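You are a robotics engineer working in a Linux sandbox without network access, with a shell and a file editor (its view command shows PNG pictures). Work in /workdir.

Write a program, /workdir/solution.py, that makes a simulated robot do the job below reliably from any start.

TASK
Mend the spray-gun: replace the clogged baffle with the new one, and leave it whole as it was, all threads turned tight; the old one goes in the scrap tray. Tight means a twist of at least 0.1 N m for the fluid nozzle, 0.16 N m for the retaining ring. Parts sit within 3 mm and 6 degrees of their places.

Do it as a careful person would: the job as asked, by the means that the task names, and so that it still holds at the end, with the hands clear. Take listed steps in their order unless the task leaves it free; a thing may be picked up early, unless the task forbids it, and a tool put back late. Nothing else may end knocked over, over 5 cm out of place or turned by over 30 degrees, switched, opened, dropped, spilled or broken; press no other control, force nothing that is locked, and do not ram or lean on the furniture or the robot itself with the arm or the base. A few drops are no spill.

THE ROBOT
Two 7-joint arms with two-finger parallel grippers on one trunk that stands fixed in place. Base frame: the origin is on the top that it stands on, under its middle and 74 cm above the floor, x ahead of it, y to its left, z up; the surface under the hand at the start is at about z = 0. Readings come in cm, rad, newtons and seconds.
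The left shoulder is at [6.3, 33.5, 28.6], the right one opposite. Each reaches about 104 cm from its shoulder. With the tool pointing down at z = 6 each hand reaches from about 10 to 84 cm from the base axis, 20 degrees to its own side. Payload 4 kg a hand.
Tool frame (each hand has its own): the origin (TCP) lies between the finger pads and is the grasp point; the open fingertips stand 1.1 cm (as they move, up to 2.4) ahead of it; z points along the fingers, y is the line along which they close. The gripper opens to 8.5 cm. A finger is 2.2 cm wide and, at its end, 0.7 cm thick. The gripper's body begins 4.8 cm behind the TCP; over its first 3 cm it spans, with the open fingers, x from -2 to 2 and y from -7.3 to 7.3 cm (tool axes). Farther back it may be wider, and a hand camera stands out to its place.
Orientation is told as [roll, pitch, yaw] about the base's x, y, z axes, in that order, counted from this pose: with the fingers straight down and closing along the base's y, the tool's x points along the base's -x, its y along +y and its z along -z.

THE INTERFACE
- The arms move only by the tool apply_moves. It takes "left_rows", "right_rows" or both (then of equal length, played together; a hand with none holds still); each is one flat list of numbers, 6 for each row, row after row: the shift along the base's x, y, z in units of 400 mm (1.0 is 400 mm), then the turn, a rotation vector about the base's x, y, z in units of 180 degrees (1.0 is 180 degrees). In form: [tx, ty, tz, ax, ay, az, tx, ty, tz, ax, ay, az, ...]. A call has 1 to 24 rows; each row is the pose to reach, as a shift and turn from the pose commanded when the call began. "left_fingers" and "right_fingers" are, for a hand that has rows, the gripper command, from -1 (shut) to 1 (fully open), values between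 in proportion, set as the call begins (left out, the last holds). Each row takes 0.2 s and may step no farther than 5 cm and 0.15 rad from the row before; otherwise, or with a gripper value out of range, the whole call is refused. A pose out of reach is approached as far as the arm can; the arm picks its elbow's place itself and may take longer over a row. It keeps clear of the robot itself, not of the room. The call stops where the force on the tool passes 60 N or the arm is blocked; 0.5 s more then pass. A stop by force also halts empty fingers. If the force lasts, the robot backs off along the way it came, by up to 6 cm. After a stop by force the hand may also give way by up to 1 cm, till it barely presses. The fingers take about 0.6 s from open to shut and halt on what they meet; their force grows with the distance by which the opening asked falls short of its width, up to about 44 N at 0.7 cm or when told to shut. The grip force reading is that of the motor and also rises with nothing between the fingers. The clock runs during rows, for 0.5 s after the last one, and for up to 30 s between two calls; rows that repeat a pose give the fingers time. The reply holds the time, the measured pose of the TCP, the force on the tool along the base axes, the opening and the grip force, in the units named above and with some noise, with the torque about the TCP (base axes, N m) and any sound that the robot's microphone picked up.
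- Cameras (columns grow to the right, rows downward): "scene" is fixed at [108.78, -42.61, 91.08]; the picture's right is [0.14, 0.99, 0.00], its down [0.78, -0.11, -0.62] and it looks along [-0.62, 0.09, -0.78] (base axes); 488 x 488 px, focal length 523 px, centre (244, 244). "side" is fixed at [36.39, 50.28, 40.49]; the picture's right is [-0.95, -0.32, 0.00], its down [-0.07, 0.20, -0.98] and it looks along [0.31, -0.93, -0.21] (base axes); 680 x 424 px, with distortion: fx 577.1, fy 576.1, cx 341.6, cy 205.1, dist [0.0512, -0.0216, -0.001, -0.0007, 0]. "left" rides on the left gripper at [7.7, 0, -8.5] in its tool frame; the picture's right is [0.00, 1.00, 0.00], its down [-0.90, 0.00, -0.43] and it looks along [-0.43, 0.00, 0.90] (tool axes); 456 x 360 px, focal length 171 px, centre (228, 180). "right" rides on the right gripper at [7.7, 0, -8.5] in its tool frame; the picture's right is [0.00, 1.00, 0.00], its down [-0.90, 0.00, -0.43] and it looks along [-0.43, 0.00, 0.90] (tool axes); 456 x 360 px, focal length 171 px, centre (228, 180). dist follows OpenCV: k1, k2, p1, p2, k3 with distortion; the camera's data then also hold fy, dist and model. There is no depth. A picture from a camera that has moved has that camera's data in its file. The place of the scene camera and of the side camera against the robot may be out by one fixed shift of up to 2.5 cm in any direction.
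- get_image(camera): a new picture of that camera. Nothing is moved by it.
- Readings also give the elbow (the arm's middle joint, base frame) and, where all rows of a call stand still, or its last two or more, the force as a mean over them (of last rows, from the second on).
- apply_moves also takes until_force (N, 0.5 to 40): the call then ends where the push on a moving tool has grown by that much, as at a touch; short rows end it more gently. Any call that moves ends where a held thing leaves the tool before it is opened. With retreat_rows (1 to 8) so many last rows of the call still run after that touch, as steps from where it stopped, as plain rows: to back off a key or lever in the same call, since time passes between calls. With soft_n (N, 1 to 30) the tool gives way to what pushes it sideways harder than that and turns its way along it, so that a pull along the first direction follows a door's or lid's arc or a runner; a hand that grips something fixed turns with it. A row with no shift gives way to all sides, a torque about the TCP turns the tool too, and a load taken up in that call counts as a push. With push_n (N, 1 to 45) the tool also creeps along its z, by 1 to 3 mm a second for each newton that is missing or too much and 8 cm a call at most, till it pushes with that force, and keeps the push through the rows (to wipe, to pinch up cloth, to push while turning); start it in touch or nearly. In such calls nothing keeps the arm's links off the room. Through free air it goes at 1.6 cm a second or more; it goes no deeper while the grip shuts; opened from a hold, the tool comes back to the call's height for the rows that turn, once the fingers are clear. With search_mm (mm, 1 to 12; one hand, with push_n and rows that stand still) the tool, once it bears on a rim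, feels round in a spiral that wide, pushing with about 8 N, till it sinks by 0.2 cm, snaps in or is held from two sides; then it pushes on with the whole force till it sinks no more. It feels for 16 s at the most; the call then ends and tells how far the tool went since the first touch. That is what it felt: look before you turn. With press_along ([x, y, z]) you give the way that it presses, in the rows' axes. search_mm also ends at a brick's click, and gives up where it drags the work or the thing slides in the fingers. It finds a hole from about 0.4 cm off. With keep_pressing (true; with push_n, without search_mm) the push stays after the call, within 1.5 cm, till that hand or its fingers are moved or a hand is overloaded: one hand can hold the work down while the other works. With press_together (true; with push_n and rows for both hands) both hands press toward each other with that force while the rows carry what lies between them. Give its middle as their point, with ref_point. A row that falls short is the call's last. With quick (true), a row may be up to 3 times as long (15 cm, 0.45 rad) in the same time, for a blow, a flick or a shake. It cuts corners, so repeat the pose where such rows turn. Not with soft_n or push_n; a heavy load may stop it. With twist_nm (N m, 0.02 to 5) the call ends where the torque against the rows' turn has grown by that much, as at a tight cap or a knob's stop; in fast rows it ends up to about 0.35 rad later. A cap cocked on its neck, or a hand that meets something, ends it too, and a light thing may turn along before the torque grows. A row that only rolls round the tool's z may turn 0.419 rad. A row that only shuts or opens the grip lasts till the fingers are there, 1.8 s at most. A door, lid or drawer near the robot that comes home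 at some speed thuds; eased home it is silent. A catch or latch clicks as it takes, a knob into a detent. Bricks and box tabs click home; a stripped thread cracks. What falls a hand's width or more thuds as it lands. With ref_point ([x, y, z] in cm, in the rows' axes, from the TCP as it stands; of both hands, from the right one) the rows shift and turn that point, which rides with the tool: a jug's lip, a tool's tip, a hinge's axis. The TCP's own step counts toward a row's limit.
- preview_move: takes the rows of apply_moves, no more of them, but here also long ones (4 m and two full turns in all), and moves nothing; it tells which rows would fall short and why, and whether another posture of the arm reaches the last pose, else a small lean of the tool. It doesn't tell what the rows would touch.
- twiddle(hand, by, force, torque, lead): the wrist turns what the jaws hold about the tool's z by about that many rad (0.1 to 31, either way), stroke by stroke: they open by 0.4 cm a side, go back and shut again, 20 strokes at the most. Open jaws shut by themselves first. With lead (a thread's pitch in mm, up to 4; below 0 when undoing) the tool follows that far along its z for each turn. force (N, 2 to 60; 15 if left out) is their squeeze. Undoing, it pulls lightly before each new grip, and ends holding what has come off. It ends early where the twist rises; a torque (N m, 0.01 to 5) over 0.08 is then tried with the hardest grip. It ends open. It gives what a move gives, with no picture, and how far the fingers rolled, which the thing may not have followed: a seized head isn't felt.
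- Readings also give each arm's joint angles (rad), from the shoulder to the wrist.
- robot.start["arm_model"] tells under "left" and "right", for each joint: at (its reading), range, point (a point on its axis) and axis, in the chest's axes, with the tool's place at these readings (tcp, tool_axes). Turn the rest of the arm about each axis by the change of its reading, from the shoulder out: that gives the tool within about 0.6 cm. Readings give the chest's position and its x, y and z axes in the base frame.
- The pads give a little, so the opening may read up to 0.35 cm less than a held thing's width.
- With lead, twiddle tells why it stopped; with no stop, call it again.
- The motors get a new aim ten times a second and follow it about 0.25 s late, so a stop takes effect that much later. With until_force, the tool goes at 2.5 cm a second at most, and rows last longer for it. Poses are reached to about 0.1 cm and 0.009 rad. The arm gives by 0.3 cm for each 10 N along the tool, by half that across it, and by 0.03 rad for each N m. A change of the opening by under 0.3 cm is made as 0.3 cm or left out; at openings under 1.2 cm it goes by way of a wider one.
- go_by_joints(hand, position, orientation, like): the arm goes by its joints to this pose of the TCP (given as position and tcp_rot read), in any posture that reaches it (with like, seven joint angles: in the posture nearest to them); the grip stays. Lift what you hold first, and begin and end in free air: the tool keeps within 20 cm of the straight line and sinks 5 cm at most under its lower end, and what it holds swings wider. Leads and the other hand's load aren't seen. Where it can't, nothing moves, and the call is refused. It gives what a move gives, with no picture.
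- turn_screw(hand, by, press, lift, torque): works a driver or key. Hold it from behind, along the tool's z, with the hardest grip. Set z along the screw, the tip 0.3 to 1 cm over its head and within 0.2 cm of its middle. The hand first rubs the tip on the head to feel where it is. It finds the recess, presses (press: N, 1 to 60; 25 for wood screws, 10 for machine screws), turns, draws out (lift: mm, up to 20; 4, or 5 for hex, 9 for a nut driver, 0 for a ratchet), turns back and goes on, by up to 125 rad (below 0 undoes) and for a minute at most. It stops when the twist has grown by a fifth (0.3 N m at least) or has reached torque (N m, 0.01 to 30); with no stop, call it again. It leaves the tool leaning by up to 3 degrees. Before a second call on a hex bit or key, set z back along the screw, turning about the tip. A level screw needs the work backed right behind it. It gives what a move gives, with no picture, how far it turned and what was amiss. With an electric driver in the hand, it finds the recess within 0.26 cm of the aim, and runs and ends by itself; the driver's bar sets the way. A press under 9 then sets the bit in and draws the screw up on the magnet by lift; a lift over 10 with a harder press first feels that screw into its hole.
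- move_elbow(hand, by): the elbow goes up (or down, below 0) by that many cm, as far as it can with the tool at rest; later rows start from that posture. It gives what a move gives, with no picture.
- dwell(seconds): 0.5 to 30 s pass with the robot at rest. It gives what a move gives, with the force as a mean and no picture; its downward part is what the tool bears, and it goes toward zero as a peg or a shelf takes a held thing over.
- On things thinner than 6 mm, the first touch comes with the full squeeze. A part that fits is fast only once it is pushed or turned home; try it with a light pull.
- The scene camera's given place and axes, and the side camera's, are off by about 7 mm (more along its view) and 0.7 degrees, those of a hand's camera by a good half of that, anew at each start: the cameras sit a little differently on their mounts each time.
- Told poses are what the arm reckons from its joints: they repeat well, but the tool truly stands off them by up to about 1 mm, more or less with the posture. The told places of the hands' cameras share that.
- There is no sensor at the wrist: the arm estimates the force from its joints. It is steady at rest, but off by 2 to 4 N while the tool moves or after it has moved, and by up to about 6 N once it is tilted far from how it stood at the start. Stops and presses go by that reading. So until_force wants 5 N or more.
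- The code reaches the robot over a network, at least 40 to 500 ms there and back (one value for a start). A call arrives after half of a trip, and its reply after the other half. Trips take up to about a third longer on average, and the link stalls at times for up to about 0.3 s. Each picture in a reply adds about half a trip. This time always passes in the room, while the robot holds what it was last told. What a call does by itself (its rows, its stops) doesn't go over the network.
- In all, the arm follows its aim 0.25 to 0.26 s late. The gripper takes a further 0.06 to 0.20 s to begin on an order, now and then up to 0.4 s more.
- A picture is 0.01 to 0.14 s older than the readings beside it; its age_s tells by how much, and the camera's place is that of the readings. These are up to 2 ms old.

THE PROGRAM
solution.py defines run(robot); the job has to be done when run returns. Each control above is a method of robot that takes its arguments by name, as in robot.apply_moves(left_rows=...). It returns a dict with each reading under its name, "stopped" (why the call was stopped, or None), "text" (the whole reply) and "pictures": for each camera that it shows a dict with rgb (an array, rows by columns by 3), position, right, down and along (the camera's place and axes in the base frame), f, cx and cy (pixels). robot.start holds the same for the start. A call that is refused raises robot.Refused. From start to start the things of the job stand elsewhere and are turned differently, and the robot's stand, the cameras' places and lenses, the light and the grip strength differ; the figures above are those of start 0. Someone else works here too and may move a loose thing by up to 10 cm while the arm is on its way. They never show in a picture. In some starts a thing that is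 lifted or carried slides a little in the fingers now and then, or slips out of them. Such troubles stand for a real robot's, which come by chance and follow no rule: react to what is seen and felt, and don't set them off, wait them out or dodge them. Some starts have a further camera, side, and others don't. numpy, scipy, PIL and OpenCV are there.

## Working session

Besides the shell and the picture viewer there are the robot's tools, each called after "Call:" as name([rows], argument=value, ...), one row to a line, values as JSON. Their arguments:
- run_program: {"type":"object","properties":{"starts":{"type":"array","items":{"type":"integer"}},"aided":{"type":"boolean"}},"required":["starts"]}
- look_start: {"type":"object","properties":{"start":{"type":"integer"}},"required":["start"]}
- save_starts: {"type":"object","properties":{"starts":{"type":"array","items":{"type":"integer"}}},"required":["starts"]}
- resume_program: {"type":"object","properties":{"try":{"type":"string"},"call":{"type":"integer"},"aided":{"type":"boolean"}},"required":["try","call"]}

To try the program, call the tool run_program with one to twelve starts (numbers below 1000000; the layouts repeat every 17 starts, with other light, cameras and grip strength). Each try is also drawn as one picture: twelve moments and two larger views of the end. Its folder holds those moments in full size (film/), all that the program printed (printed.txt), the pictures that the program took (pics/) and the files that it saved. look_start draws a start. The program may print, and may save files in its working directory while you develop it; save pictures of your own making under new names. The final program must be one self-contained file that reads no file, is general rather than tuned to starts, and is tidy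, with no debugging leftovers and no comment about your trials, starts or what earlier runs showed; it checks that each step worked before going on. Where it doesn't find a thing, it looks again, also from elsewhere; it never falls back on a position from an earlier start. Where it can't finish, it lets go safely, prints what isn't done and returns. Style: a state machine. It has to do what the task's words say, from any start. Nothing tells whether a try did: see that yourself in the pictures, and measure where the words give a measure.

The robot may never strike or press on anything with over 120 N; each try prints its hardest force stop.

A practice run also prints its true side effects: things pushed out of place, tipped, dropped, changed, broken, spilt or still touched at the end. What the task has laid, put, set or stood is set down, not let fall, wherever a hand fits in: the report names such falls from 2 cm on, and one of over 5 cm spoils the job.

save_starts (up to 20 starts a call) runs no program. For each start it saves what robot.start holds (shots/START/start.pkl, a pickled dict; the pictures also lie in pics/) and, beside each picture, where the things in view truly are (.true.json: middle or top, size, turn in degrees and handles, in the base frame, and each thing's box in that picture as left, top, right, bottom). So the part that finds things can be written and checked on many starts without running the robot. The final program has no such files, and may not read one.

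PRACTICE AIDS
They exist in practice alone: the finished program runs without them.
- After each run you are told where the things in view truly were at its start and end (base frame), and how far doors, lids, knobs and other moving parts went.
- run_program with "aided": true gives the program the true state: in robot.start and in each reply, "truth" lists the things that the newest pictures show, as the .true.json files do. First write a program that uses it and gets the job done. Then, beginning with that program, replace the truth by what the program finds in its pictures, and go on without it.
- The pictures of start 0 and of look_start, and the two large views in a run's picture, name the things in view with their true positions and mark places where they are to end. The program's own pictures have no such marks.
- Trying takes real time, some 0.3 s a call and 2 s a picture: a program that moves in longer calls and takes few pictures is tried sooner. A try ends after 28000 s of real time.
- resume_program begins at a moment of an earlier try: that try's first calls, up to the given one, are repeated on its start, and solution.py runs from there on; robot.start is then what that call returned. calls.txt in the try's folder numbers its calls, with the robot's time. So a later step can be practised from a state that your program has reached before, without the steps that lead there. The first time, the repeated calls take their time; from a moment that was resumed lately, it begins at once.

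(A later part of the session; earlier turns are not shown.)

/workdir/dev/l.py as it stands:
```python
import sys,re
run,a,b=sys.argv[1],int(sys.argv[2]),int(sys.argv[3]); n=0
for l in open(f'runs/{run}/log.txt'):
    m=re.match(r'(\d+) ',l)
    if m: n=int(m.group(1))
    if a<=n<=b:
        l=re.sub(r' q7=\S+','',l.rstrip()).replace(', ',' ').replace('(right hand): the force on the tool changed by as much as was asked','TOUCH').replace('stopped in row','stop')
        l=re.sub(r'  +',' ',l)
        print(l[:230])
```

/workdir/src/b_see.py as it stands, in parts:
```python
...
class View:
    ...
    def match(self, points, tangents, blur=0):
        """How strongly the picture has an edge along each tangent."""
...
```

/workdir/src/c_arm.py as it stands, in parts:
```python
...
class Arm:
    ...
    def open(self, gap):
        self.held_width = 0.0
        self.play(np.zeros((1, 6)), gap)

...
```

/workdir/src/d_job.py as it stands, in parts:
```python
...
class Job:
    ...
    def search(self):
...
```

View /workdir/view/a.png

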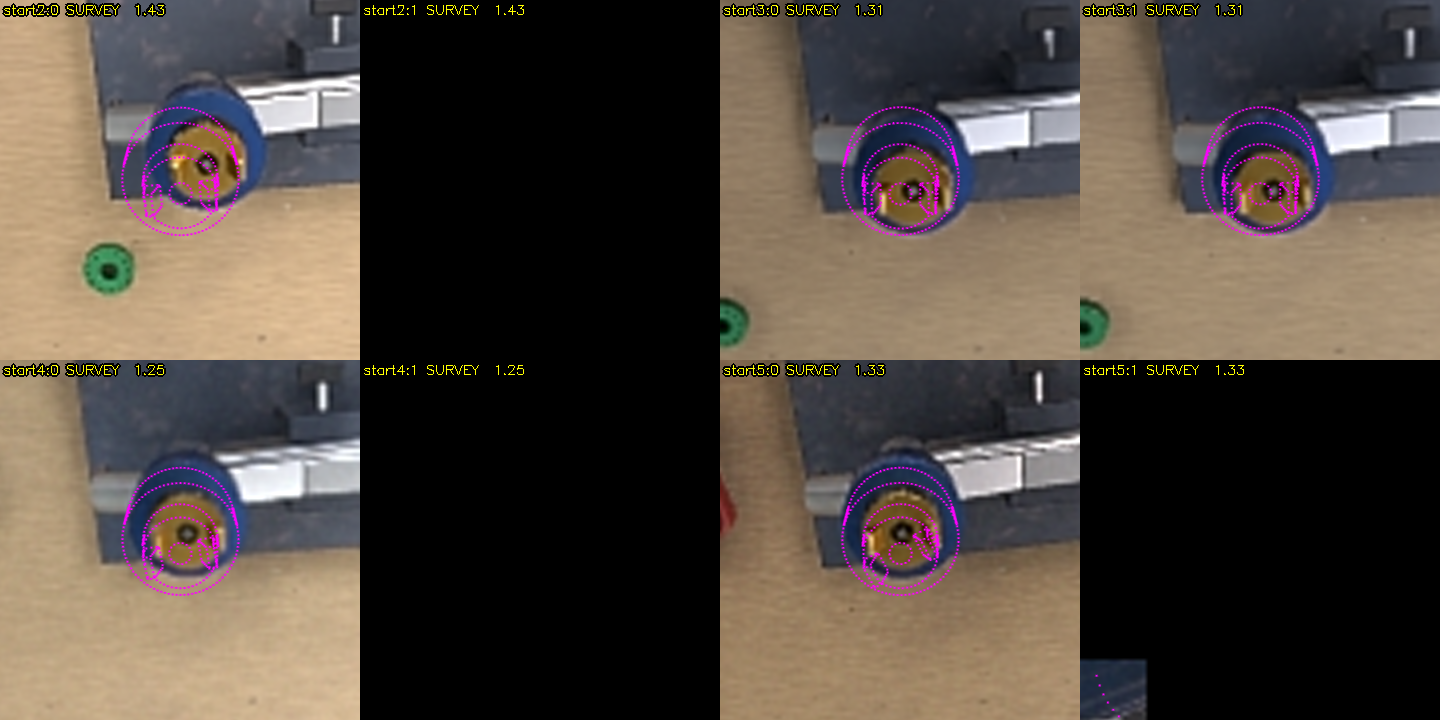

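```bash
cd /workdir && cat > dev/slides.py <<'E'
import sys,re,glob,numpy as np
for f in sorted(glob.glob(f'runs/{sys.argv[1]}*/log.txt')):
    prev=None;call=''
    for l in open(f):
        if re.match(r'\d+ \[',l):
            call=l
            if 'close]' in l or 'open]' in l: prev=None; t0=float(re.search(r't=(\S+)',l).group(1))
        m=re.match(r'\s+H (.*?) \[(.*?)\] tilt (\S+) yaw (\S+) \S+ at \[.*?\] \[(.*?),',l)
        if m:
            cur=np.r_[[float(x) for x in m.group(2).split()],float(m.group(3)),float(m.group(4))]
            if prev is not None and not re.search('wind|touch|comes_off',call):
                d=cur-prev[0]; d[4]=(d[4]+180)%360-180
                if abs(d[0])>.22 or abs(d[2])>.18 or abs(d[3])>2 or abs(d[4])>2:
                    print(f[5:-8],m.group(1),call.split(' d=')[0],f"held {float(re.search(r't=(\S+)',call).group(1))-t0:.1f}",d.round(2),'z',prev[1],m.group(5))
            prev=(cur,m.group(5))
E
python dev/slides.py 010; python dev/l.py 010_start0 128 160 | grep -v "pic "; python dev/l.py 010_start9 226 231
```

```text
010_start0 retaining ring 38 [park/travel/move] t=118.4 held 15.4 [-0.07 -0.08  0.01  0.    3.  ] z 20.8 20.8
010_start0 retaining ring 41 [park/set_down/move] t=122.8 held 19.8 [ 0.03 -0.02  0.46  0.    2.  ] z 4.2 2.6
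010_start1 fluid nozzle 92 [rest/travel/move] t=221.7 held 9.9 [ 0.01  0.11 -0.21  0.    1.  ] z 19.0 18.7
010_start1 clogged baffle 113 [scrap/set_down/move] t=248.2 held 9.1 [ 0.06  0.   -0.09  3.    0.  ] z 5.1 2.4
010_start1 new baffle 136 [mount/insert/move] t=278.8 held 7.8 [ 0.03  0.02 -0.09  3.    1.  ] z 16.3 14.8
010_start1 new baffle 148 [mount/insert/move] t=292.3 held 3.5 [-0.01 -0.05 -0.04  3.   -1.  ] z 16.5 14.8
010_start1 air cap 224 [mount/travel/move] t=420.9 held 6.5 [0.08 0.01 0.07 0.   8.  ] z 20.4 19.6
010_start1 retaining ring 239 [mount/travel/move] t=444.2 held 6.2 [ 0.06 -0.07 -0.05  0.    4.  ] z 20.9 20.7
010_start11 clogged baffle 111 [scrap/set_down/move] t=263.6 held 11.1 [0.09 0.02 0.05 3.   0.  ] z 5.2 2.6
010_start12 clogged baffle 113 [scrap/set_down/move] t=246.3 held 8.9 [ 0.02 -0.05  0.03  6.    0.  ] z 5.1 3.0
010_start12 new baffle 129 [mount/insert/move] t=270.0 held 8.3 [-0.07  0.02  0.04  4.    0.  ] z 16.3 14.9
010_start6 fluid nozzle 104 [rest/travel/move] t=234.2 held 6.0 [-0.01  0.07 -0.19  1.    0.  ] z 15.6 18.7
010_start6 air cap 222 [mount/travel/move] t=403.8 held 3.3 [ -0.31   7.29 -15.98  98.   136.  ] z 3.2 0.2
010_start7 clogged baffle 109 [scrap/travel/move] t=265.3 held 6.2 [ 0.22 -0.07 -0.02  0.   19.  ] z 21.0 20.9
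010_start7 clogged baffle 114 [scrap/set_down/move] t=270.7 held 11.6 [ 0.03  0.02 -0.03  5.    0.  ] z 5.2 2.6
010_start7 air cap 208 [mount/travel/move] t=436.6 held 3.8 [ -0.9   -4.62 -15.13  97.   134.  ] z 3.2 0.7
010_start9 retaining ring 37 [park/travel/move] t=109.2 held 10.9 [-0.05  0.03 -0.01  0.   -7.  ] z 19.1 21.0
010_start9 new baffle 125 [mount/travel/move] t=270.8 held 5.4 [ 0.07  0.07  0.01  0.   -6.  ] z 21.0 21.0
 SIGHT new baffle True score 1.71 [ 61.27 -28.06 1.7 ] yaw -0.0 tilt 0 tint [ 0.56 0.88 -0.72 -0. 0.52] true [61.4 -28.1 1.7] yaw -35.0 tilt 0
129 [grip/take/close] t=296.8 d=[0. 0. 0.] 0 p=[61.3 -28.01 3.75] e=[ 0. -0.3 -135.2] F=[0.2 -0.7 -0.6] Mz=0.02 gap=3.12
== LIFT new baffle
130 [lift] t=298.9 d=[0. 0. 2.01] -0 p=[61.31 -28.04 5.7] e=[ 0. -0.3 -135.2] F=[0.7 -1.6 -0.4] Mz=-0.14 gap=3.12
 H new baffle [-0.03 0.11 -2.1 ] tilt 0 yaw 100 -35.0 at [61.4 -28.1] [3.1 4.2]
== MOUNT new baffle
131 [mount/travel/move] t=300.9 d=[ 0. 0. 17.76] -0 p=[61.28 -28.01 23.59] e=[ 0. -0.3 -135.2] F=[0.2 1.1 -0.9] Mz=0.01 gap=3.12
 H new baffle [-0.03 0.01 -2.09] tilt 0 yaw 100 -35.0 at [61.3 -28.0] [21.0 22.0]
132 [mount/travel/move] t=302.9 d=[ -9. -10.86 -0.03] 0 p=[52.27 -38.92 23.53] e=[ 0.2 0.1 -135.1] F=[0.6 0.0 -0.4] Mz=0.01 gap=3.12
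 H new baffle [ 0.04 0.07 -2.03] tilt 0 yaw 100 -35.0 at [52.3 -39.0] [21.0 22.0]
133 [mount/travel/move] t=304.1 d=[ 0. 0.01 -4.56] 0 p=[52.3 -38.9 18.95] e=[ 0.1 0. -134.7] F=[-0.1 -0.4 -0.2] Mz=0.12 gap=3.12
 H new baffle [ 0. 0.14 -2.05] tilt 0 yaw 101 -34.0 at [52.4 -39.0] [16.4 17.4]
 HOLD mid [ 0.24 -0.03 -2.34] lean [-2.07 0. ] yaw 135.2 score 2.05
 SIGHT gun's seat True score 1.72 [ 54.03 -37. 14.2 ] yaw 135.1 tilt 0 tint [0.03 0.03 0. 0.01 0.47]
135 [mount/insert/move] t=306.0 d=[ 1.95 2.06 -1.31] -0 p=[54.25 -36.88 17.65] e=[ 0. -0.1 -134.7] F=[-0.5 -1.0 0.1] Mz=0.08 gap=3.12
 H new baffle [-0.03 0.05 -2.05] tilt 0 yaw 101 -34.0 at [54.3 -36.9] [15.1 16.1]
136 [mount/insert/touch] t=308.2 d=[-0. 0.01 -1.3 ] -0 p=[54.28 -36.79 16.76] e=[ 0. 0. -134.7] F=[-1.8 0.9 1.0] Mz=0.21 gap=3.12 stop 6 TOUCH; the
 H new baffle [ 0.06 0.09 -2.06] tilt 0 yaw 101 -34.0 at [54.3 -36.9] [14.2 15.2]
137 [mount/let_go/open] t=309.6 d=[0. 0. 0.] 0 p=[54.29 -36.8 16.75] e=[ 0. 0. -135.2] F=[-1.6 0.5 0.4] Mz=0.18 gap=4.72
 SIGHT new baffle True score 1.59 [ 54.23 -36.83 14.7 ] yaw 0.5 tilt 0 tint [ 0.18 0.61 -0.49 0.16 0.34] true [54.3 -36.9 14.7] yaw -35.0 tilt 0
== GRIP new baffle
139 [grip/travel/move] t=311.5 d=[-0.05 -0.04 4.49] -0 p=[54.14 -36.89 21.31] e=[ 0.1 0. -135.2] F=[0.7 -0.8 -0.6] Mz=-0.1 gap=4.72
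 SIGHT new baffle True score 1.47 [ 54.21 -36.8 14.7 ] yaw 0.5 tilt 0 tint [ 0.3 0.51 -0.38 0.03 0.31] true [54.3 -36.9 14.7] yaw -35.0 tilt 0
141 [grip] t=314.9 d=[ 0.01 0.05 -4.52] 0 p=[54.18 -36.79 16.73] e=[ 0. -0.1 -135.2] F=[-0.6 0.3 -0.2] Mz=0.07 gap=4.72
 SIGHT new baffle True score 1.49 [ 54.24 -36.82 14.7 ] yaw 0.5 tilt 0 tint [ 0.18 0.61 -0.48 0.16 0.35] true [54.3 -36.9 14.7] yaw -35.0 tilt 0
143 [grip/take/close] t=317.3 d=[0. 0. 0.] 0 p=[54.18 -36.8 16.7] e=[ 0. 0. -135.2] F=[-0.3 0.3 -0.4] Mz=0.09 gap=3.12
== LIFT new baffle
144 [lift] t=318.5 d=[0. 0. 0.51] 0 p=[54.17 -36.79 17.21] e=[ 0. 0. -135.2] F=[0.4 -0.5 -1.2] Mz=-0.11 gap=3.12
 H new baffle [-0.09 0.1 -2.01] tilt 0 yaw 101 -34.0 at [54.3 -36.8] [14.7 15.7]
== MOUNT new baffle
145 [mount/travel/move] t=319.8 d=[-1.95 -2. 1.66] 0 p=[52.24 -38.81 18.85] e=[ -0.3 0.2 -135.1] F=[0.0 -0.7 -0.6] Mz=-0.14 gap=3.12
 H new baffle [-0.04 0.05 -1.95] tilt 1 yaw 101 -34.0 at [52.3 -38.8] [16.3 17.4]
 HOLD mid [ 0.2 -0.02 -2.27] lean [-1.61 0. ] yaw 135.8 score 2.02
 SIGHT gun's seat True score 1.77 [ 54.04 -37.03 14.2 ] yaw 135.1 tilt 0 tint [0.03 0.03 0.01 0.01 0.5 ]
147 [mount/insert/move] t=321.7 d=[ 1.96 1.9 -1.32] 0 p=[54.19 -36.99 17.54] e=[ 0.2 -0.1 -134.7] F=[-0.1 -0.8 0.5] Mz=0.03 gap=3.12
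 H new baffle [-0.07 0.08 -1.94] tilt 0 yaw 102 -33.0 at [54.3 -37.0] [15.1 16.1]
148 [mount/insert/touch] t=324.1 d=[ 0. 0.03 -1.29] -0 p=[54.24 -36.92 16.71] e=[ 0.1 0. -134.8] F=[0.8 -0.8 -0.4] Mz=0.22 gap=3.12 stop 6 TOUCH; the
 H new baffle [ 0.01 0.09 -2.01] tilt 0 yaw 101 -34.0 at [54.3 -37.0] [14.2 15.2]
149 [mount/let_go/open] t=325.6 d=[0. 0. 0.] 0 p=[54.25 -36.93 16.7] e=[ 0. 0. -134.9] F=[0.9 -0.9 -0.6] Mz=0.21 gap=4.8
 SIGHT new baffle True score 1.66 [ 54.24 -36.92 14.7 ] yaw 1.0 tilt 0 tint [ 0.19 0.61 -0.48 0.16 0.34] true [54.3 -37.0 14.7] yaw -33.0 tilt 0
== GRIP new baffle
151 [grip/travel/move] t=327.6 d=[0. 0. 4.54] -0 p=[54.16 -36.94 21.27] e=[ 0.1 0.1 -134.8] F=[0.0 0.3 -0.2] Mz=-0.12 gap=4.8
 SIGHT new baffle True score 1.49 [ 54.25 -36.91 14.7 ] yaw 1.0 tilt 0 tint [ 0.25 0.47 -0.33 0.04 0.3 ] true [54.3 -37.0 14.7] yaw -33.0 tilt 0
153 [grip] t=331.1 d=[ 0.04 0.01 -4.51] -0 p=[54.25 -36.86 16.7] e=[ 0. 0. -135.3] F=[-0.7 -0.4 -1.4] Mz=0.17 gap=4.8
 SIGHT new baffle True score 1.72 [ 54.24 -36.94 14.7 ] yaw 1.0 tilt 0 tint [ 0.19 0.61 -0.48 0.16 0.35] true [54.3 -37.0 14.7] yaw -33.0 tilt 0
155 [grip/take/close] t=333.6 d=[0. 0. 0.] 0 p=[54.26 -36.87 16.75] e=[ 0. 0. -135.3] F=[-0.7 -0.4 -1.4] Mz=0.17 gap=3.12
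== LIFT new baffle
156 [lift] t=334.9 d=[0. 0. 0.52] -0 p=[54.25 -36.88 17.22] e=[ 0. 0. -135.3] F=[0.2 -0.9 -0.9] Mz=-0.09 gap=3.12
 H new baffle [-0.02 0.05 -2.02] tilt 0 yaw 102 -33.0 at [54.3 -36.9] [14.7 15.7]
== MOUNT new baffle
157 [mount/travel/move] t=336.1 d=[-1.94 -1.87 1.71] 0 p=[52.27 -38.82 18.93] e=[ -0.2 0. -134.9] F=[1.3 0.7 -0.9] Mz=-0.03 gap=3.12
 H new baffle [-0.04 0.15 -2.03] tilt 0 yaw 102 -33.0 at [52.4 -38.9] [16.4 17.4]
 HOLD mid [ 0.25 -0.03 -2.34] lean [-2.43 0. ] yaw 136.3 score 2.04
 SIGHT gun's seat True score 1.81 [ 54.02 -37.04 14.2 ] yaw 135.1 tilt 0 tint [ 0.03 0.04 -0.01 -0. 0.49]
159 [mount/insert/move] t=338.0 d=[ 1.93 1.91 -1.31] -0 p=[54.23 -36.86 17.58] e=[ -0.3 -0.1 -134.9] F=[-1.9 -0.5 0.5] Mz=0.08 gap=3.12
 H new baffle [-0.03 0.09 -2.08] tilt 0 yaw 103 -32.0 at [54.3 -36.9] [15.0 16.1]
160 [mount/insert/touch] t=340.3 d=[-0. -0. -1.28] -0 p=[54.3 -36.86 16.74] e=[ -0.2 -0.1 -134.9] F=[-1.9 -0.5 0.2] Mz=0.03 gap=3.12 stop 6 TOUCH; the
 H new baffle [ 0.02 0.03 -2.04] tilt 0 yaw 103 -32.0 at [54.3 -36.9] [14.2 15.2]
226 [lift] t=423.5 d=[0. 0. 2.02] -0 p=[68.92 -34.23 6.33] e=[ 0.3 0. -133.8] F=[-0.5 -2.4 -1.9] Mz=-0.02 gap=2.67
 H air cap [-0.01 -0.04 -1.43] tilt 0 yaw -89 137.0 at [68.9 -34.2] [3.2 6.5]
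== MOUNT air cap
227 [mount/travel/move] t=425.3 d=[ 0. 0. 17.18] 0 p=[68.85 -34.18 23.51] e=[ 0.3 0. -133.9] F=[0.3 -1.9 -1.4] Mz=0.05 gap=2.67
 H air cap [-0.09 -0.03 -1.51] tilt 0 yaw -89 137.0 at [68.9 -34.1] [20.4 23.7]
228 [mount/travel/move] t=427.2 d=[-16.64 -4.7 -0.69] -1 p=[52.2 -38.95 22.86] e=[ 0. 0. -134.8] F=[0.2 -1.9 1.7] Mz=0.03 gap=2.67
 H air cap [-0.04 -0.04 -1.46] tilt 0 yaw -89 136.0 at [52.2 -38.9] [19.7 23.1]
229 pic 44 right
 HOLD mid [ 0.04 -0.02 -1.56] lean [0.59 0.36] yaw -87.4 score 1.89
 SIGHT new baffle True score 1.73 [ 54.35 -36.85 14.7 ] yaw 0.0 tilt 0 tint [ 0.23 0.92 -0.27 0.27 0.41] true [54.0 -37.1 14.7] yaw 102.0 tilt 0
230 [mount/insert/move] t=428.8 d=[ 2.16 2.06 -1.55] -4 p=[54.47 -36.8 21.26] e=[ -0.2 -0.2 -138.4] F=[1.1 -1.8 0.8] Mz=0.11 gap=2.67
 H air cap [-0.03 0.02 -1.46] tilt 1 yaw -90 132.0 at [54.5 -36.8] [18.1 21.5]
231 [mount/insert/touch] t=431.5 d=[-0.02 -0.02 -3.59] -0 p=[54.43 -36.82 19.4] e=[ -0.2 -0.2 -138.4] F=[0.1 -2.3 3.6] Mz=-0.01 gap=2.67 stop 10 TOUCH; the
 H air cap [ 0. -0.03 -1.5 ] tilt 1 yaw -90 132.0 at [54.4 -36.8] [16.3 19.6]
```

```bash
cd /workdir && ls && ls runs dev src && cat src/a_head.py src/b_see.py
```

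```text
dev
pics
runs
shots
solution.py
src
start0
view
dev:
ba0.py
cal.pkl
cam0.py
e1.py
e2.py
e3.py
e4.py
e5.py
e6.py
e7.py
e8.py
l.py
lg.py
lib.py
mk.sh
mont.py
p.py
p1.py
p2.py
p3.py
p4.py
p5.py
p6.py
p7.py
pp.sh
q1.py
sh.py
slides.py
v.py
wrap.py
z.py

runs:
002_start1
003_start1
004_start1
005_start0
005_start5
006_start5
007_start2
007_start3
007_start4
007_start6
008_start0
008_start10
008_start13
008_start7
008_start8
008_start9
009_start8
010_start0
010_start1
010_start11
010_start12
010_start14
010_start2
010_start3
010_start4
010_start5
010_start6
010_start7
010_start9

src:
a_head.py
arm0.py
b_see.py
c_arm.py
d_job.py
see0.py
"""Mend the spray-gun: take its head apart, swap the baffle and build it up again.

One arm does the work and is guided by its hand camera. Lengths are in cm,
angles in rad, forces in N and torques in N m.
"""
from collections import Counter
from dataclasses import dataclass
from enum import Enum, auto
from itertools import product

import cv2
import numpy as np
from scipy.optimize import least_squares
from scipy.spatial import ConvexHull
from scipy.spatial.transform import Rotation

DEG = np.pi / 180
TURN = 2 * np.pi
AHEAD, ACROSS, UP = np.eye(3)


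class Stuck(Exception):
    """The job cannot go on."""


class Slipped(Exception):
    """The held part has left the fingers."""


# ------------------------------------------------------------------ geometry

def spin(vector):
    return Rotation.from_rotvec(vector).as_matrix()


def wrap(angle, period=TURN):
    return (angle + period / 2) % period - period / 2


def unit(vectors):
    return vectors / (np.linalg.norm(vectors, axis=-1, keepdims=True) + 1e-12)


def apart(a, b):
    """The level distance between two poses."""
    return np.linalg.norm(a.place[:2] - b.place[:2])


class Pose:
    """A frame: its origin and its axes as columns."""

    def __init__(self, place, axes=np.eye(3)):
        self.place, self.axes = np.array(place, float), np.array(axes, float)

    def __matmul__(self, other):
        return Pose(self.carry(other.place), self.axes @ other.axes)

    def carry(self, points):
        return np.asarray(points) @ self.axes.T + self.place

    def inverse(self):
        return Pose(-self.axes.T @ self.place, self.axes.T)

    def shifted(self, shift):
        return Pose(self.place + shift, self.axes)

    def at_height(self, z):
        return Pose([*self.place[:2], z], self.axes)

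    @property
    def z(self):
        return self.place[2]

    @property
    def yaw(self):
        return np.arctan2(-self.axes[0, 1], self.axes[1, 1])

    @property
    def tilt(self):
        return np.arccos(np.clip(self.axes[2, 2], -1, 1))


def upright(place, yaw=0.0):
    return Pose(place, spin(UP * yaw))


def circle(z, radius, count, phase=0.0):
    angles = np.arange(count) * TURN / count + phase
    return np.c_[radius * np.cos(angles), radius * np.sin(angles), np.full(count, z)]


def rectangle(z, back, front, half):
    return np.array([[back, -half, z], [front, -half, z], [front, half, z], [back, half, z]], float)


def slab(back, front, half, height):
    return rectangle(0, back, front, half), rectangle(height, back, front, half)


class Shape:
    """A solid with its origin in the middle of its foot.

    outer and inner are the profiles of a turned body and of its bore, and rims
    the circles that show as edges, all as (z, radius). A prism is a convex
    piece, given by its lower and its upper polygon.
    """

    def __init__(self, outer=(), inner=(), rims=(), prisms=(), grain=0.12):
        self.outer, self.inner = np.reshape(outer, (-1, 2)), np.reshape(inner, (-1, 2))
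        self.faces = [ConvexHull(np.vstack(prism)).equations for prism in prisms]
        self.grain = grain
        creases = []
        for z, radius in rims:
            points = circle(z, radius, max(12, int(TURN * radius / grain)))
            creases.append(np.c_[points, unit(np.cross(UP, points))])
        for low, high in prisms:
            for i in range(len(low)):
                creases += [self.line(low[i - 1], low[i]), self.line(high[i - 1], high[i]),
                            self.line(low[i], high[i])]
        self.creases = np.vstack(creases)
        self.points = self.creases[:, :3]
        self.middle = UP * self.points[:, 2].max() / 2

    def line(self, a, b):
        count = max(1, int(np.linalg.norm(b - a) / self.grain))
        shares = (np.arange(count)[:, None] + 0.5) / count
        return np.c_[a + (b - a) * shares, np.tile(unit(b - a), (count, 1))]

    def contains(self, points):
        radius, z = np.hypot(points[..., 0], points[..., 1]), points[..., 2]
        inside = np.zeros(z.shape, bool)
        if len(self.outer):
            inside |= radius < np.interp(z, *self.outer.T, left=0, right=0) - 0.02
        for faces in self.faces:
            inside |= (points @ faces[:, :3].T + faces[:, 3] < -0.02).all(-1)
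        if len(self.inner):
            inside &= radius > np.interp(z, *self.inner.T, left=-1, right=-1) + 0.02
        return inside

    def edges(self, eye):
        """The creases and outlines in sight from eye, as rows of point and tangent."""
        edges = [self.creases]
        for (z0, r0), (z1, r1) in zip(self.outer, self.outer[1:]):
            grazing = (r0 + (r1 - r0) * (eye[2] - z0) / (z1 - z0)) / (np.hypot(*eye[:2]) + 1e-9)
            if z1 - z0 > self.grain and abs(grazing) < 1:
                for side in (-1, 1):
                    angle = np.arctan2(eye[1], eye[0]) + side * np.arccos(grazing)
                    edges.append(self.line(circle(z0, r0, 1, angle)[0], circle(z1, r1, 1, angle)[0]))
        edges = np.vstack(edges)
        steps = np.arange(1, 40)[:, None] * self.grain
        rays = edges[:, None, :3] + unit(eye - edges[:, None, :3]) * steps
        return edges[~self.contains(rays).any(1)]


# ------------------------------------------------------ the things of the job

def horns(z):
    return [(rectangle(z, side * 0.69, side * 1.23, 0.39), rectangle(z + 1, side * 0.96, side * 1.2, 0.39))
            for side in (-1, 1)]


RING = Shape(outer=[(0, 2.16), (2.6, 2.16)],
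             inner=[(0, 1.98), (2.2, 1.98), (2.201, 1.38), (2.6, 1.38)],
             rims=[(0, 2.16), (0, 1.98), (2.6, 2.15), (2.6, 1.375)], grain=0.15)
CAP = Shape(outer=[(0, 1.58), (0.42, 1.58), (0.421, 1.33), (2.23, 1.33)],
            inner=[(0, 1.1), (1.8, 1.1), (1.801, 0.385), (2.23, 0.385)],
            rims=[(0, 1.58), (0, 1.1), (0.42, 1.58), (0.42, 1.33), (2.23, 1.32), (2.23, 0.385)],
            prisms=horns(2.23))
NOZZLE = Shape(outer=[(0, 0.5), (2.9, 0.5), (2.901, 0.63), (3.9, 0.13), (4.17, 0.13)],
               rims=[(0, 0.5), (2.9, 0.63), (4.17, 0.13)],
               prisms=[(circle(1.95, 0.985, 6, 30 * DEG), circle(2.9, 0.985, 6, 30 * DEG))], grain=0.08)
BAFFLE = Shape(outer=[(0, 1.58), (1, 1.585)], inner=[(0, 0.61), (1, 0.59)],
               rims=[(0, 1.58), (0, 0.61), (1, 1.585), (1, 0.59)])
HEAD = Shape(outer=[(0, 2.16), (2.6, 2.16), (2.601, 1.35), (3.96, 1.35), (4.06, 1.3)],
             inner=[(3.6, 0.39), (4.06, 0.39)],
             rims=[(0, 2.16), (2.6, 2.15), (2.6, 1.385), (4.06, 1.3), (4.06, 0.39)],
             prisms=horns(4.06), grain=0.15)
SEAT = Shape(rims=[(0, 1.74), (0, 0.6)])
PLATE = Shape(prisms=[slab(-5.5, 12.5, 6, 1.2)], grain=0.5)
REST = Shape(inner=[(0, 0.62), (1.3, 0.62)], rims=[(1.3, 0.62)], prisms=[slab(-2.5, 2.5, 2.5, 1.3)], grain=0.2)
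BOARD = Shape(prisms=[(rectangle(-1.2, -36, 36, 16), rectangle(0, -36, 36, 16))], grain=1.5)
TRAY = Shape(prisms=[slab(-5.3, 5.3, 4.1, 2.5)], grain=0.3)

# Heights over the top that the robot stands on.
BOARD_Z, TRAY_FLOOR_Z, PLATE_Z, REST_Z = 1.2, 1.6, 2.4, 2.6
HEAD_Z, SEAT_Z, GUN_TOP_Z = 13.4, 14.2, 18.5

# Tints: weights on the logarithms of red, green and blue.
BLUE, GREEN, RED, BRASS, DARK = np.array(
    [[-1, 0, 1], [-1.3, 1.6, -0.3], [1.3, -1.6, 0.3], [0.2, 0.8, -1], [-0.5, -0.5, 0]], np.float32)


# -------------------------------------------------------------------- seeing

class View:
    """A picture with its camera, and the hand that is in its foreground."""

    def __init__(self, picture, hand=None, gap=0.0):
        self.told = told_camera(picture)
        self.camera = self.told
        self.hand, self.gap = hand, gap
        self.focal = picture["f"]
        self.centre = np.array([picture["cx"], picture["cy"]]) - 0.5
        rgb = np.asarray(picture["rgb"], np.float32) + 10
        self.colour = np.log(cv2.GaussianBlur(rgb, (0, 0), 0.8))
        self.open = np.zeros(rgb.shape[:2], np.uint8)
        self.open[2:int(0.82 * len(rgb)) if hand else -2, 2:-2] = 1
        # Edge strength with the doubled angle of its direction, so that it does
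        # not matter which side of an edge is the lighter one.
        fine = cv2.resize(cv2.GaussianBlur(np.sqrt(rgb), (0, 0), 0.6), None, fx=2, fy=2,
                          interpolation=cv2.INTER_CUBIC)
        dy, dx = np.gradient(fine, 0.5, axis=(0, 1))
        energy = (dx * dx + dy * dy).sum(2) + 1e-6
        weight = np.log1p(energy / 0.09) / (2 * energy)
        self.fields = {0: np.dstack([(dy * dy - dx * dx).sum(2) * weight, -2 * (dx * dy).sum(2) * weight])}

    def project(self, points):
        local = (points - self.camera.place) @ self.camera.axes
        return self.focal * local[..., :2] / np.maximum(local[..., 2:], 0.1) + self.centre

    @staticmethod
    def sample(image, pixels):
        grid = np.clip(pixels, -9, 9999).astype(np.float32).reshape(-1, *pixels.shape[-2:])
        return cv2.remap(image, grid, None, cv2.INTER_LINEAR).reshape(pixels.shape[:-1] + image.shape[2:])

    def cover(self, shape, pose):
        """Leave out from now on what lies behind this thing."""
        outline = cv2.convexHull(self.project(pose.carry(shape.points)).round().astype(np.int32))
        cv2.fillConvexPoly(self.open, outline, 0)
        cv2.polylines(self.open, [outline], True, 0, 3)

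    def shows(self, points):
        """Which points are in the picture and not behind the fingers."""
        shown = self.sample(self.open, self.project(points)) > 0
        if self.hand:
            eye, points = (self.hand.inverse().carry(p) for p in (self.camera.place, points))
            for x in np.linspace(-1.9, 1.9, 11):
                share = (x - eye[0]) / np.maximum(points[..., 0] - eye[0], 1e-3)
                crossing = eye + (points - eye) * share[..., None]
                aside = np.abs(crossing[..., 1]) - self.gap / 2
                above = crossing[..., 2] + finger_length(self.gap)
                shown &= ~((share < 1) & (above > (0 if abs(x) < 1.2 else 4.5))
                           & (aside > 0.05) & (aside < np.interp(above, [3, 4, 6], [0.8, 2, 5])))
        return shown

    def edges(self, shape, pose, floor=-np.inf):
        edges = shape.edges(pose.inverse().carry(self.camera.place))
        points = pose.carry(edges[:, :3])
        return edges[self.shows(points) & (points[:, 2] > floor)]

    def match(self, points, tangents, blur=0):
        """How strongly the picture has an edge along each tangent."""
        if blur not in self.fields:
            self.fields[blur] = cv2.GaussianBlur(self.fields[0], (0, 0), 2 * blur)
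        pixels = self.project(points)
        x, y = np.moveaxis(unit(self.project(points + 0.01 * tangents) - pixels), -1, 0)
        field = self.sample(self.fields[blur], 2 * pixels + 0.5)
        return field[..., 0] * (x * x - y * y) + field[..., 1] * 2 * x * y

    def contrast(self, shape, pose, tint):
        """By how much the thing has more of a tint than what is round it."""
        patch = np.zeros_like(self.open)
        outline = cv2.convexHull(self.project(pose.carry(shape.points)).round().astype(np.int32))
        cv2.fillConvexPoly(patch, outline, 1)
        around = cv2.dilate(patch, np.ones((15, 15))) - cv2.dilate(patch, np.ones((5, 5)))
        inside, outside = (self.colour[mask * self.open > 0] @ tint for mask in (patch, around))
        if not (len(inside) and len(outside)):
            return 0.0
        return np.percentile(inside, 70) - np.median(outside)


def told_camera(picture):
    return Pose(picture["position"], np.c_[picture["right"], picture["down"], picture["along"]])


def finger_length(gap):
    """How far the fingertips stand ahead of the TCP."""
    return np.interp(gap, [0, 4, 6, 8.5], [2.4, 2.2, 1.85, 1.1])


def leeway(shift, turn=(0, 0, 0), axes=np.eye(3)):
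    """The ways in which a pose may be off: shifts along and turns (in degrees) about axes."""
    sizes = np.r_[shift, np.multiply(turn, DEG)]
    return (sizes[:, None] * np.kron(np.eye(2), axes.T))[sizes > 0]


def fit(shape, guess, views, ways, floor=-np.inf, blurs=(2, 2, 1, 1, 0.5, 0, 0, 0, 0, 0, 0)):
    """The pose near guess at which the shape's edges lie best on those of the views, and its score."""
    random = np.random.default_rng(0)
    mean, spread = np.zeros(len(ways)), np.eye(len(ways))
    weights = np.log(21 / np.arange(1, 21))
    pose, score = guess, 0.0
    for index, blur in enumerate(blurs):
        if index % 3 == 0:
            outlines = [view.edges(shape, pose, floor) for view in views]
            if sum(map(len, outlines)) < 0.2 * len(shape.creases):
                return guess, 0.0
        draws = np.vstack([mean, random.multivariate_normal(mean, spread, 160 if index else 480)])
        moves = draws @ ways
        axes = spin(moves[:, 3:]) @ guess.axes
        places = guess.carry(shape.middle) + moves[:, :3] - axes @ shape.middle
        rows = axes.transpose(0, 2, 1)
        scores = np.hstack([view.match(edges[:, :3] @ rows + places[:, None], edges[:, 3:] @ rows, blur)
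                            for view, edges in zip(views, outlines) if len(edges)]).mean(1)
        best = np.argsort(0.006 * (draws ** 2).sum(1) - scores)[:len(weights)]
        pose, score = Pose(places[best[0]], axes[best[0]]), scores[best[0]]
        step = np.average(draws[best], 0, weights) - mean
        spread = 0.8 * np.cov(draws[best].T, aweights=weights) + 0.2 * spread + 0.3 * np.outer(step, step)
        mean = mean + step
    return pose, score


def best_fit(shape, guesses, views, ways, floor=-np.inf):
    return max((fit(shape, guess, views, ways, floor) for guess in guesses),
               key=lambda found: found[1], default=(None, 0.0))


def spots(views, tint, z, radius, around, reach, count=4):
    """The places at height z where a disc stands out most by its tint, the clearest first."""
    grain = radius / 5
    steps = np.arange(-reach, reach, grain)
    x, y = np.meshgrid(around[0] + steps, around[1] + steps)
    grid = np.dstack([x, y, np.full_like(x, z)])
    distance = np.hypot(*np.mgrid[-9:10, -9:10])
    kernels = [area / area.sum() for area in (distance <= 5, (distance > 6.5) & (distance <= 9))]
    total, seen = np.zeros_like(x), np.zeros_like(x)
    for view in views:
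        shown = view.shows(grid).astype(float)
        shade = view.sample(view.colour @ tint, view.project(grid)) * shown
        shares = [cv2.filter2D(shown, -1, kernel) for kernel in kernels]
        inside, outside = (cv2.filter2D(shade, -1, kernel) / np.maximum(share, 0.1)
                           for kernel, share in zip(kernels, shares))
        valid = np.minimum(*shares) > 0.6
        total += np.clip(inside - outside, -1, 1) * valid
        seen += valid
    total /= seen + 1
    places = []
    while len(places) < count and total.max() > 0.04:
        places.append(grid.reshape(-1, 3)[total.argmax()])
        total[np.linalg.norm(grid - places[-1], axis=2) < 1.5 * radius] = 0
    return places


def heads(view, around, reach):
    """What may be the gun's head, a brass cap in a blue ring, as (score, pose)."""
    found = []
    for place in spots([view], BLUE, HEAD_Z + 1.8, 2.2, around, reach, count=6):
        guesses = [upright(place, yaw).at_height(HEAD_Z) for yaw in (0, 60 * DEG, 120 * DEG)]
        pose, score = best_fit(HEAD, guesses, [view], leeway((0.8, 0.8, 0), (0, 0, 25)))
        ring, cap = (view.sample(view.colour @ BLUE, view.project(pose.carry(circle(z, radius, 24))))
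                     for z, radius in ((2.6, 1.85), (4.06, 0.8)))
        found.append((score * np.clip(np.median(ring) - np.median(cap), 0, 0.8) / 0.8, pose))
    return found
```

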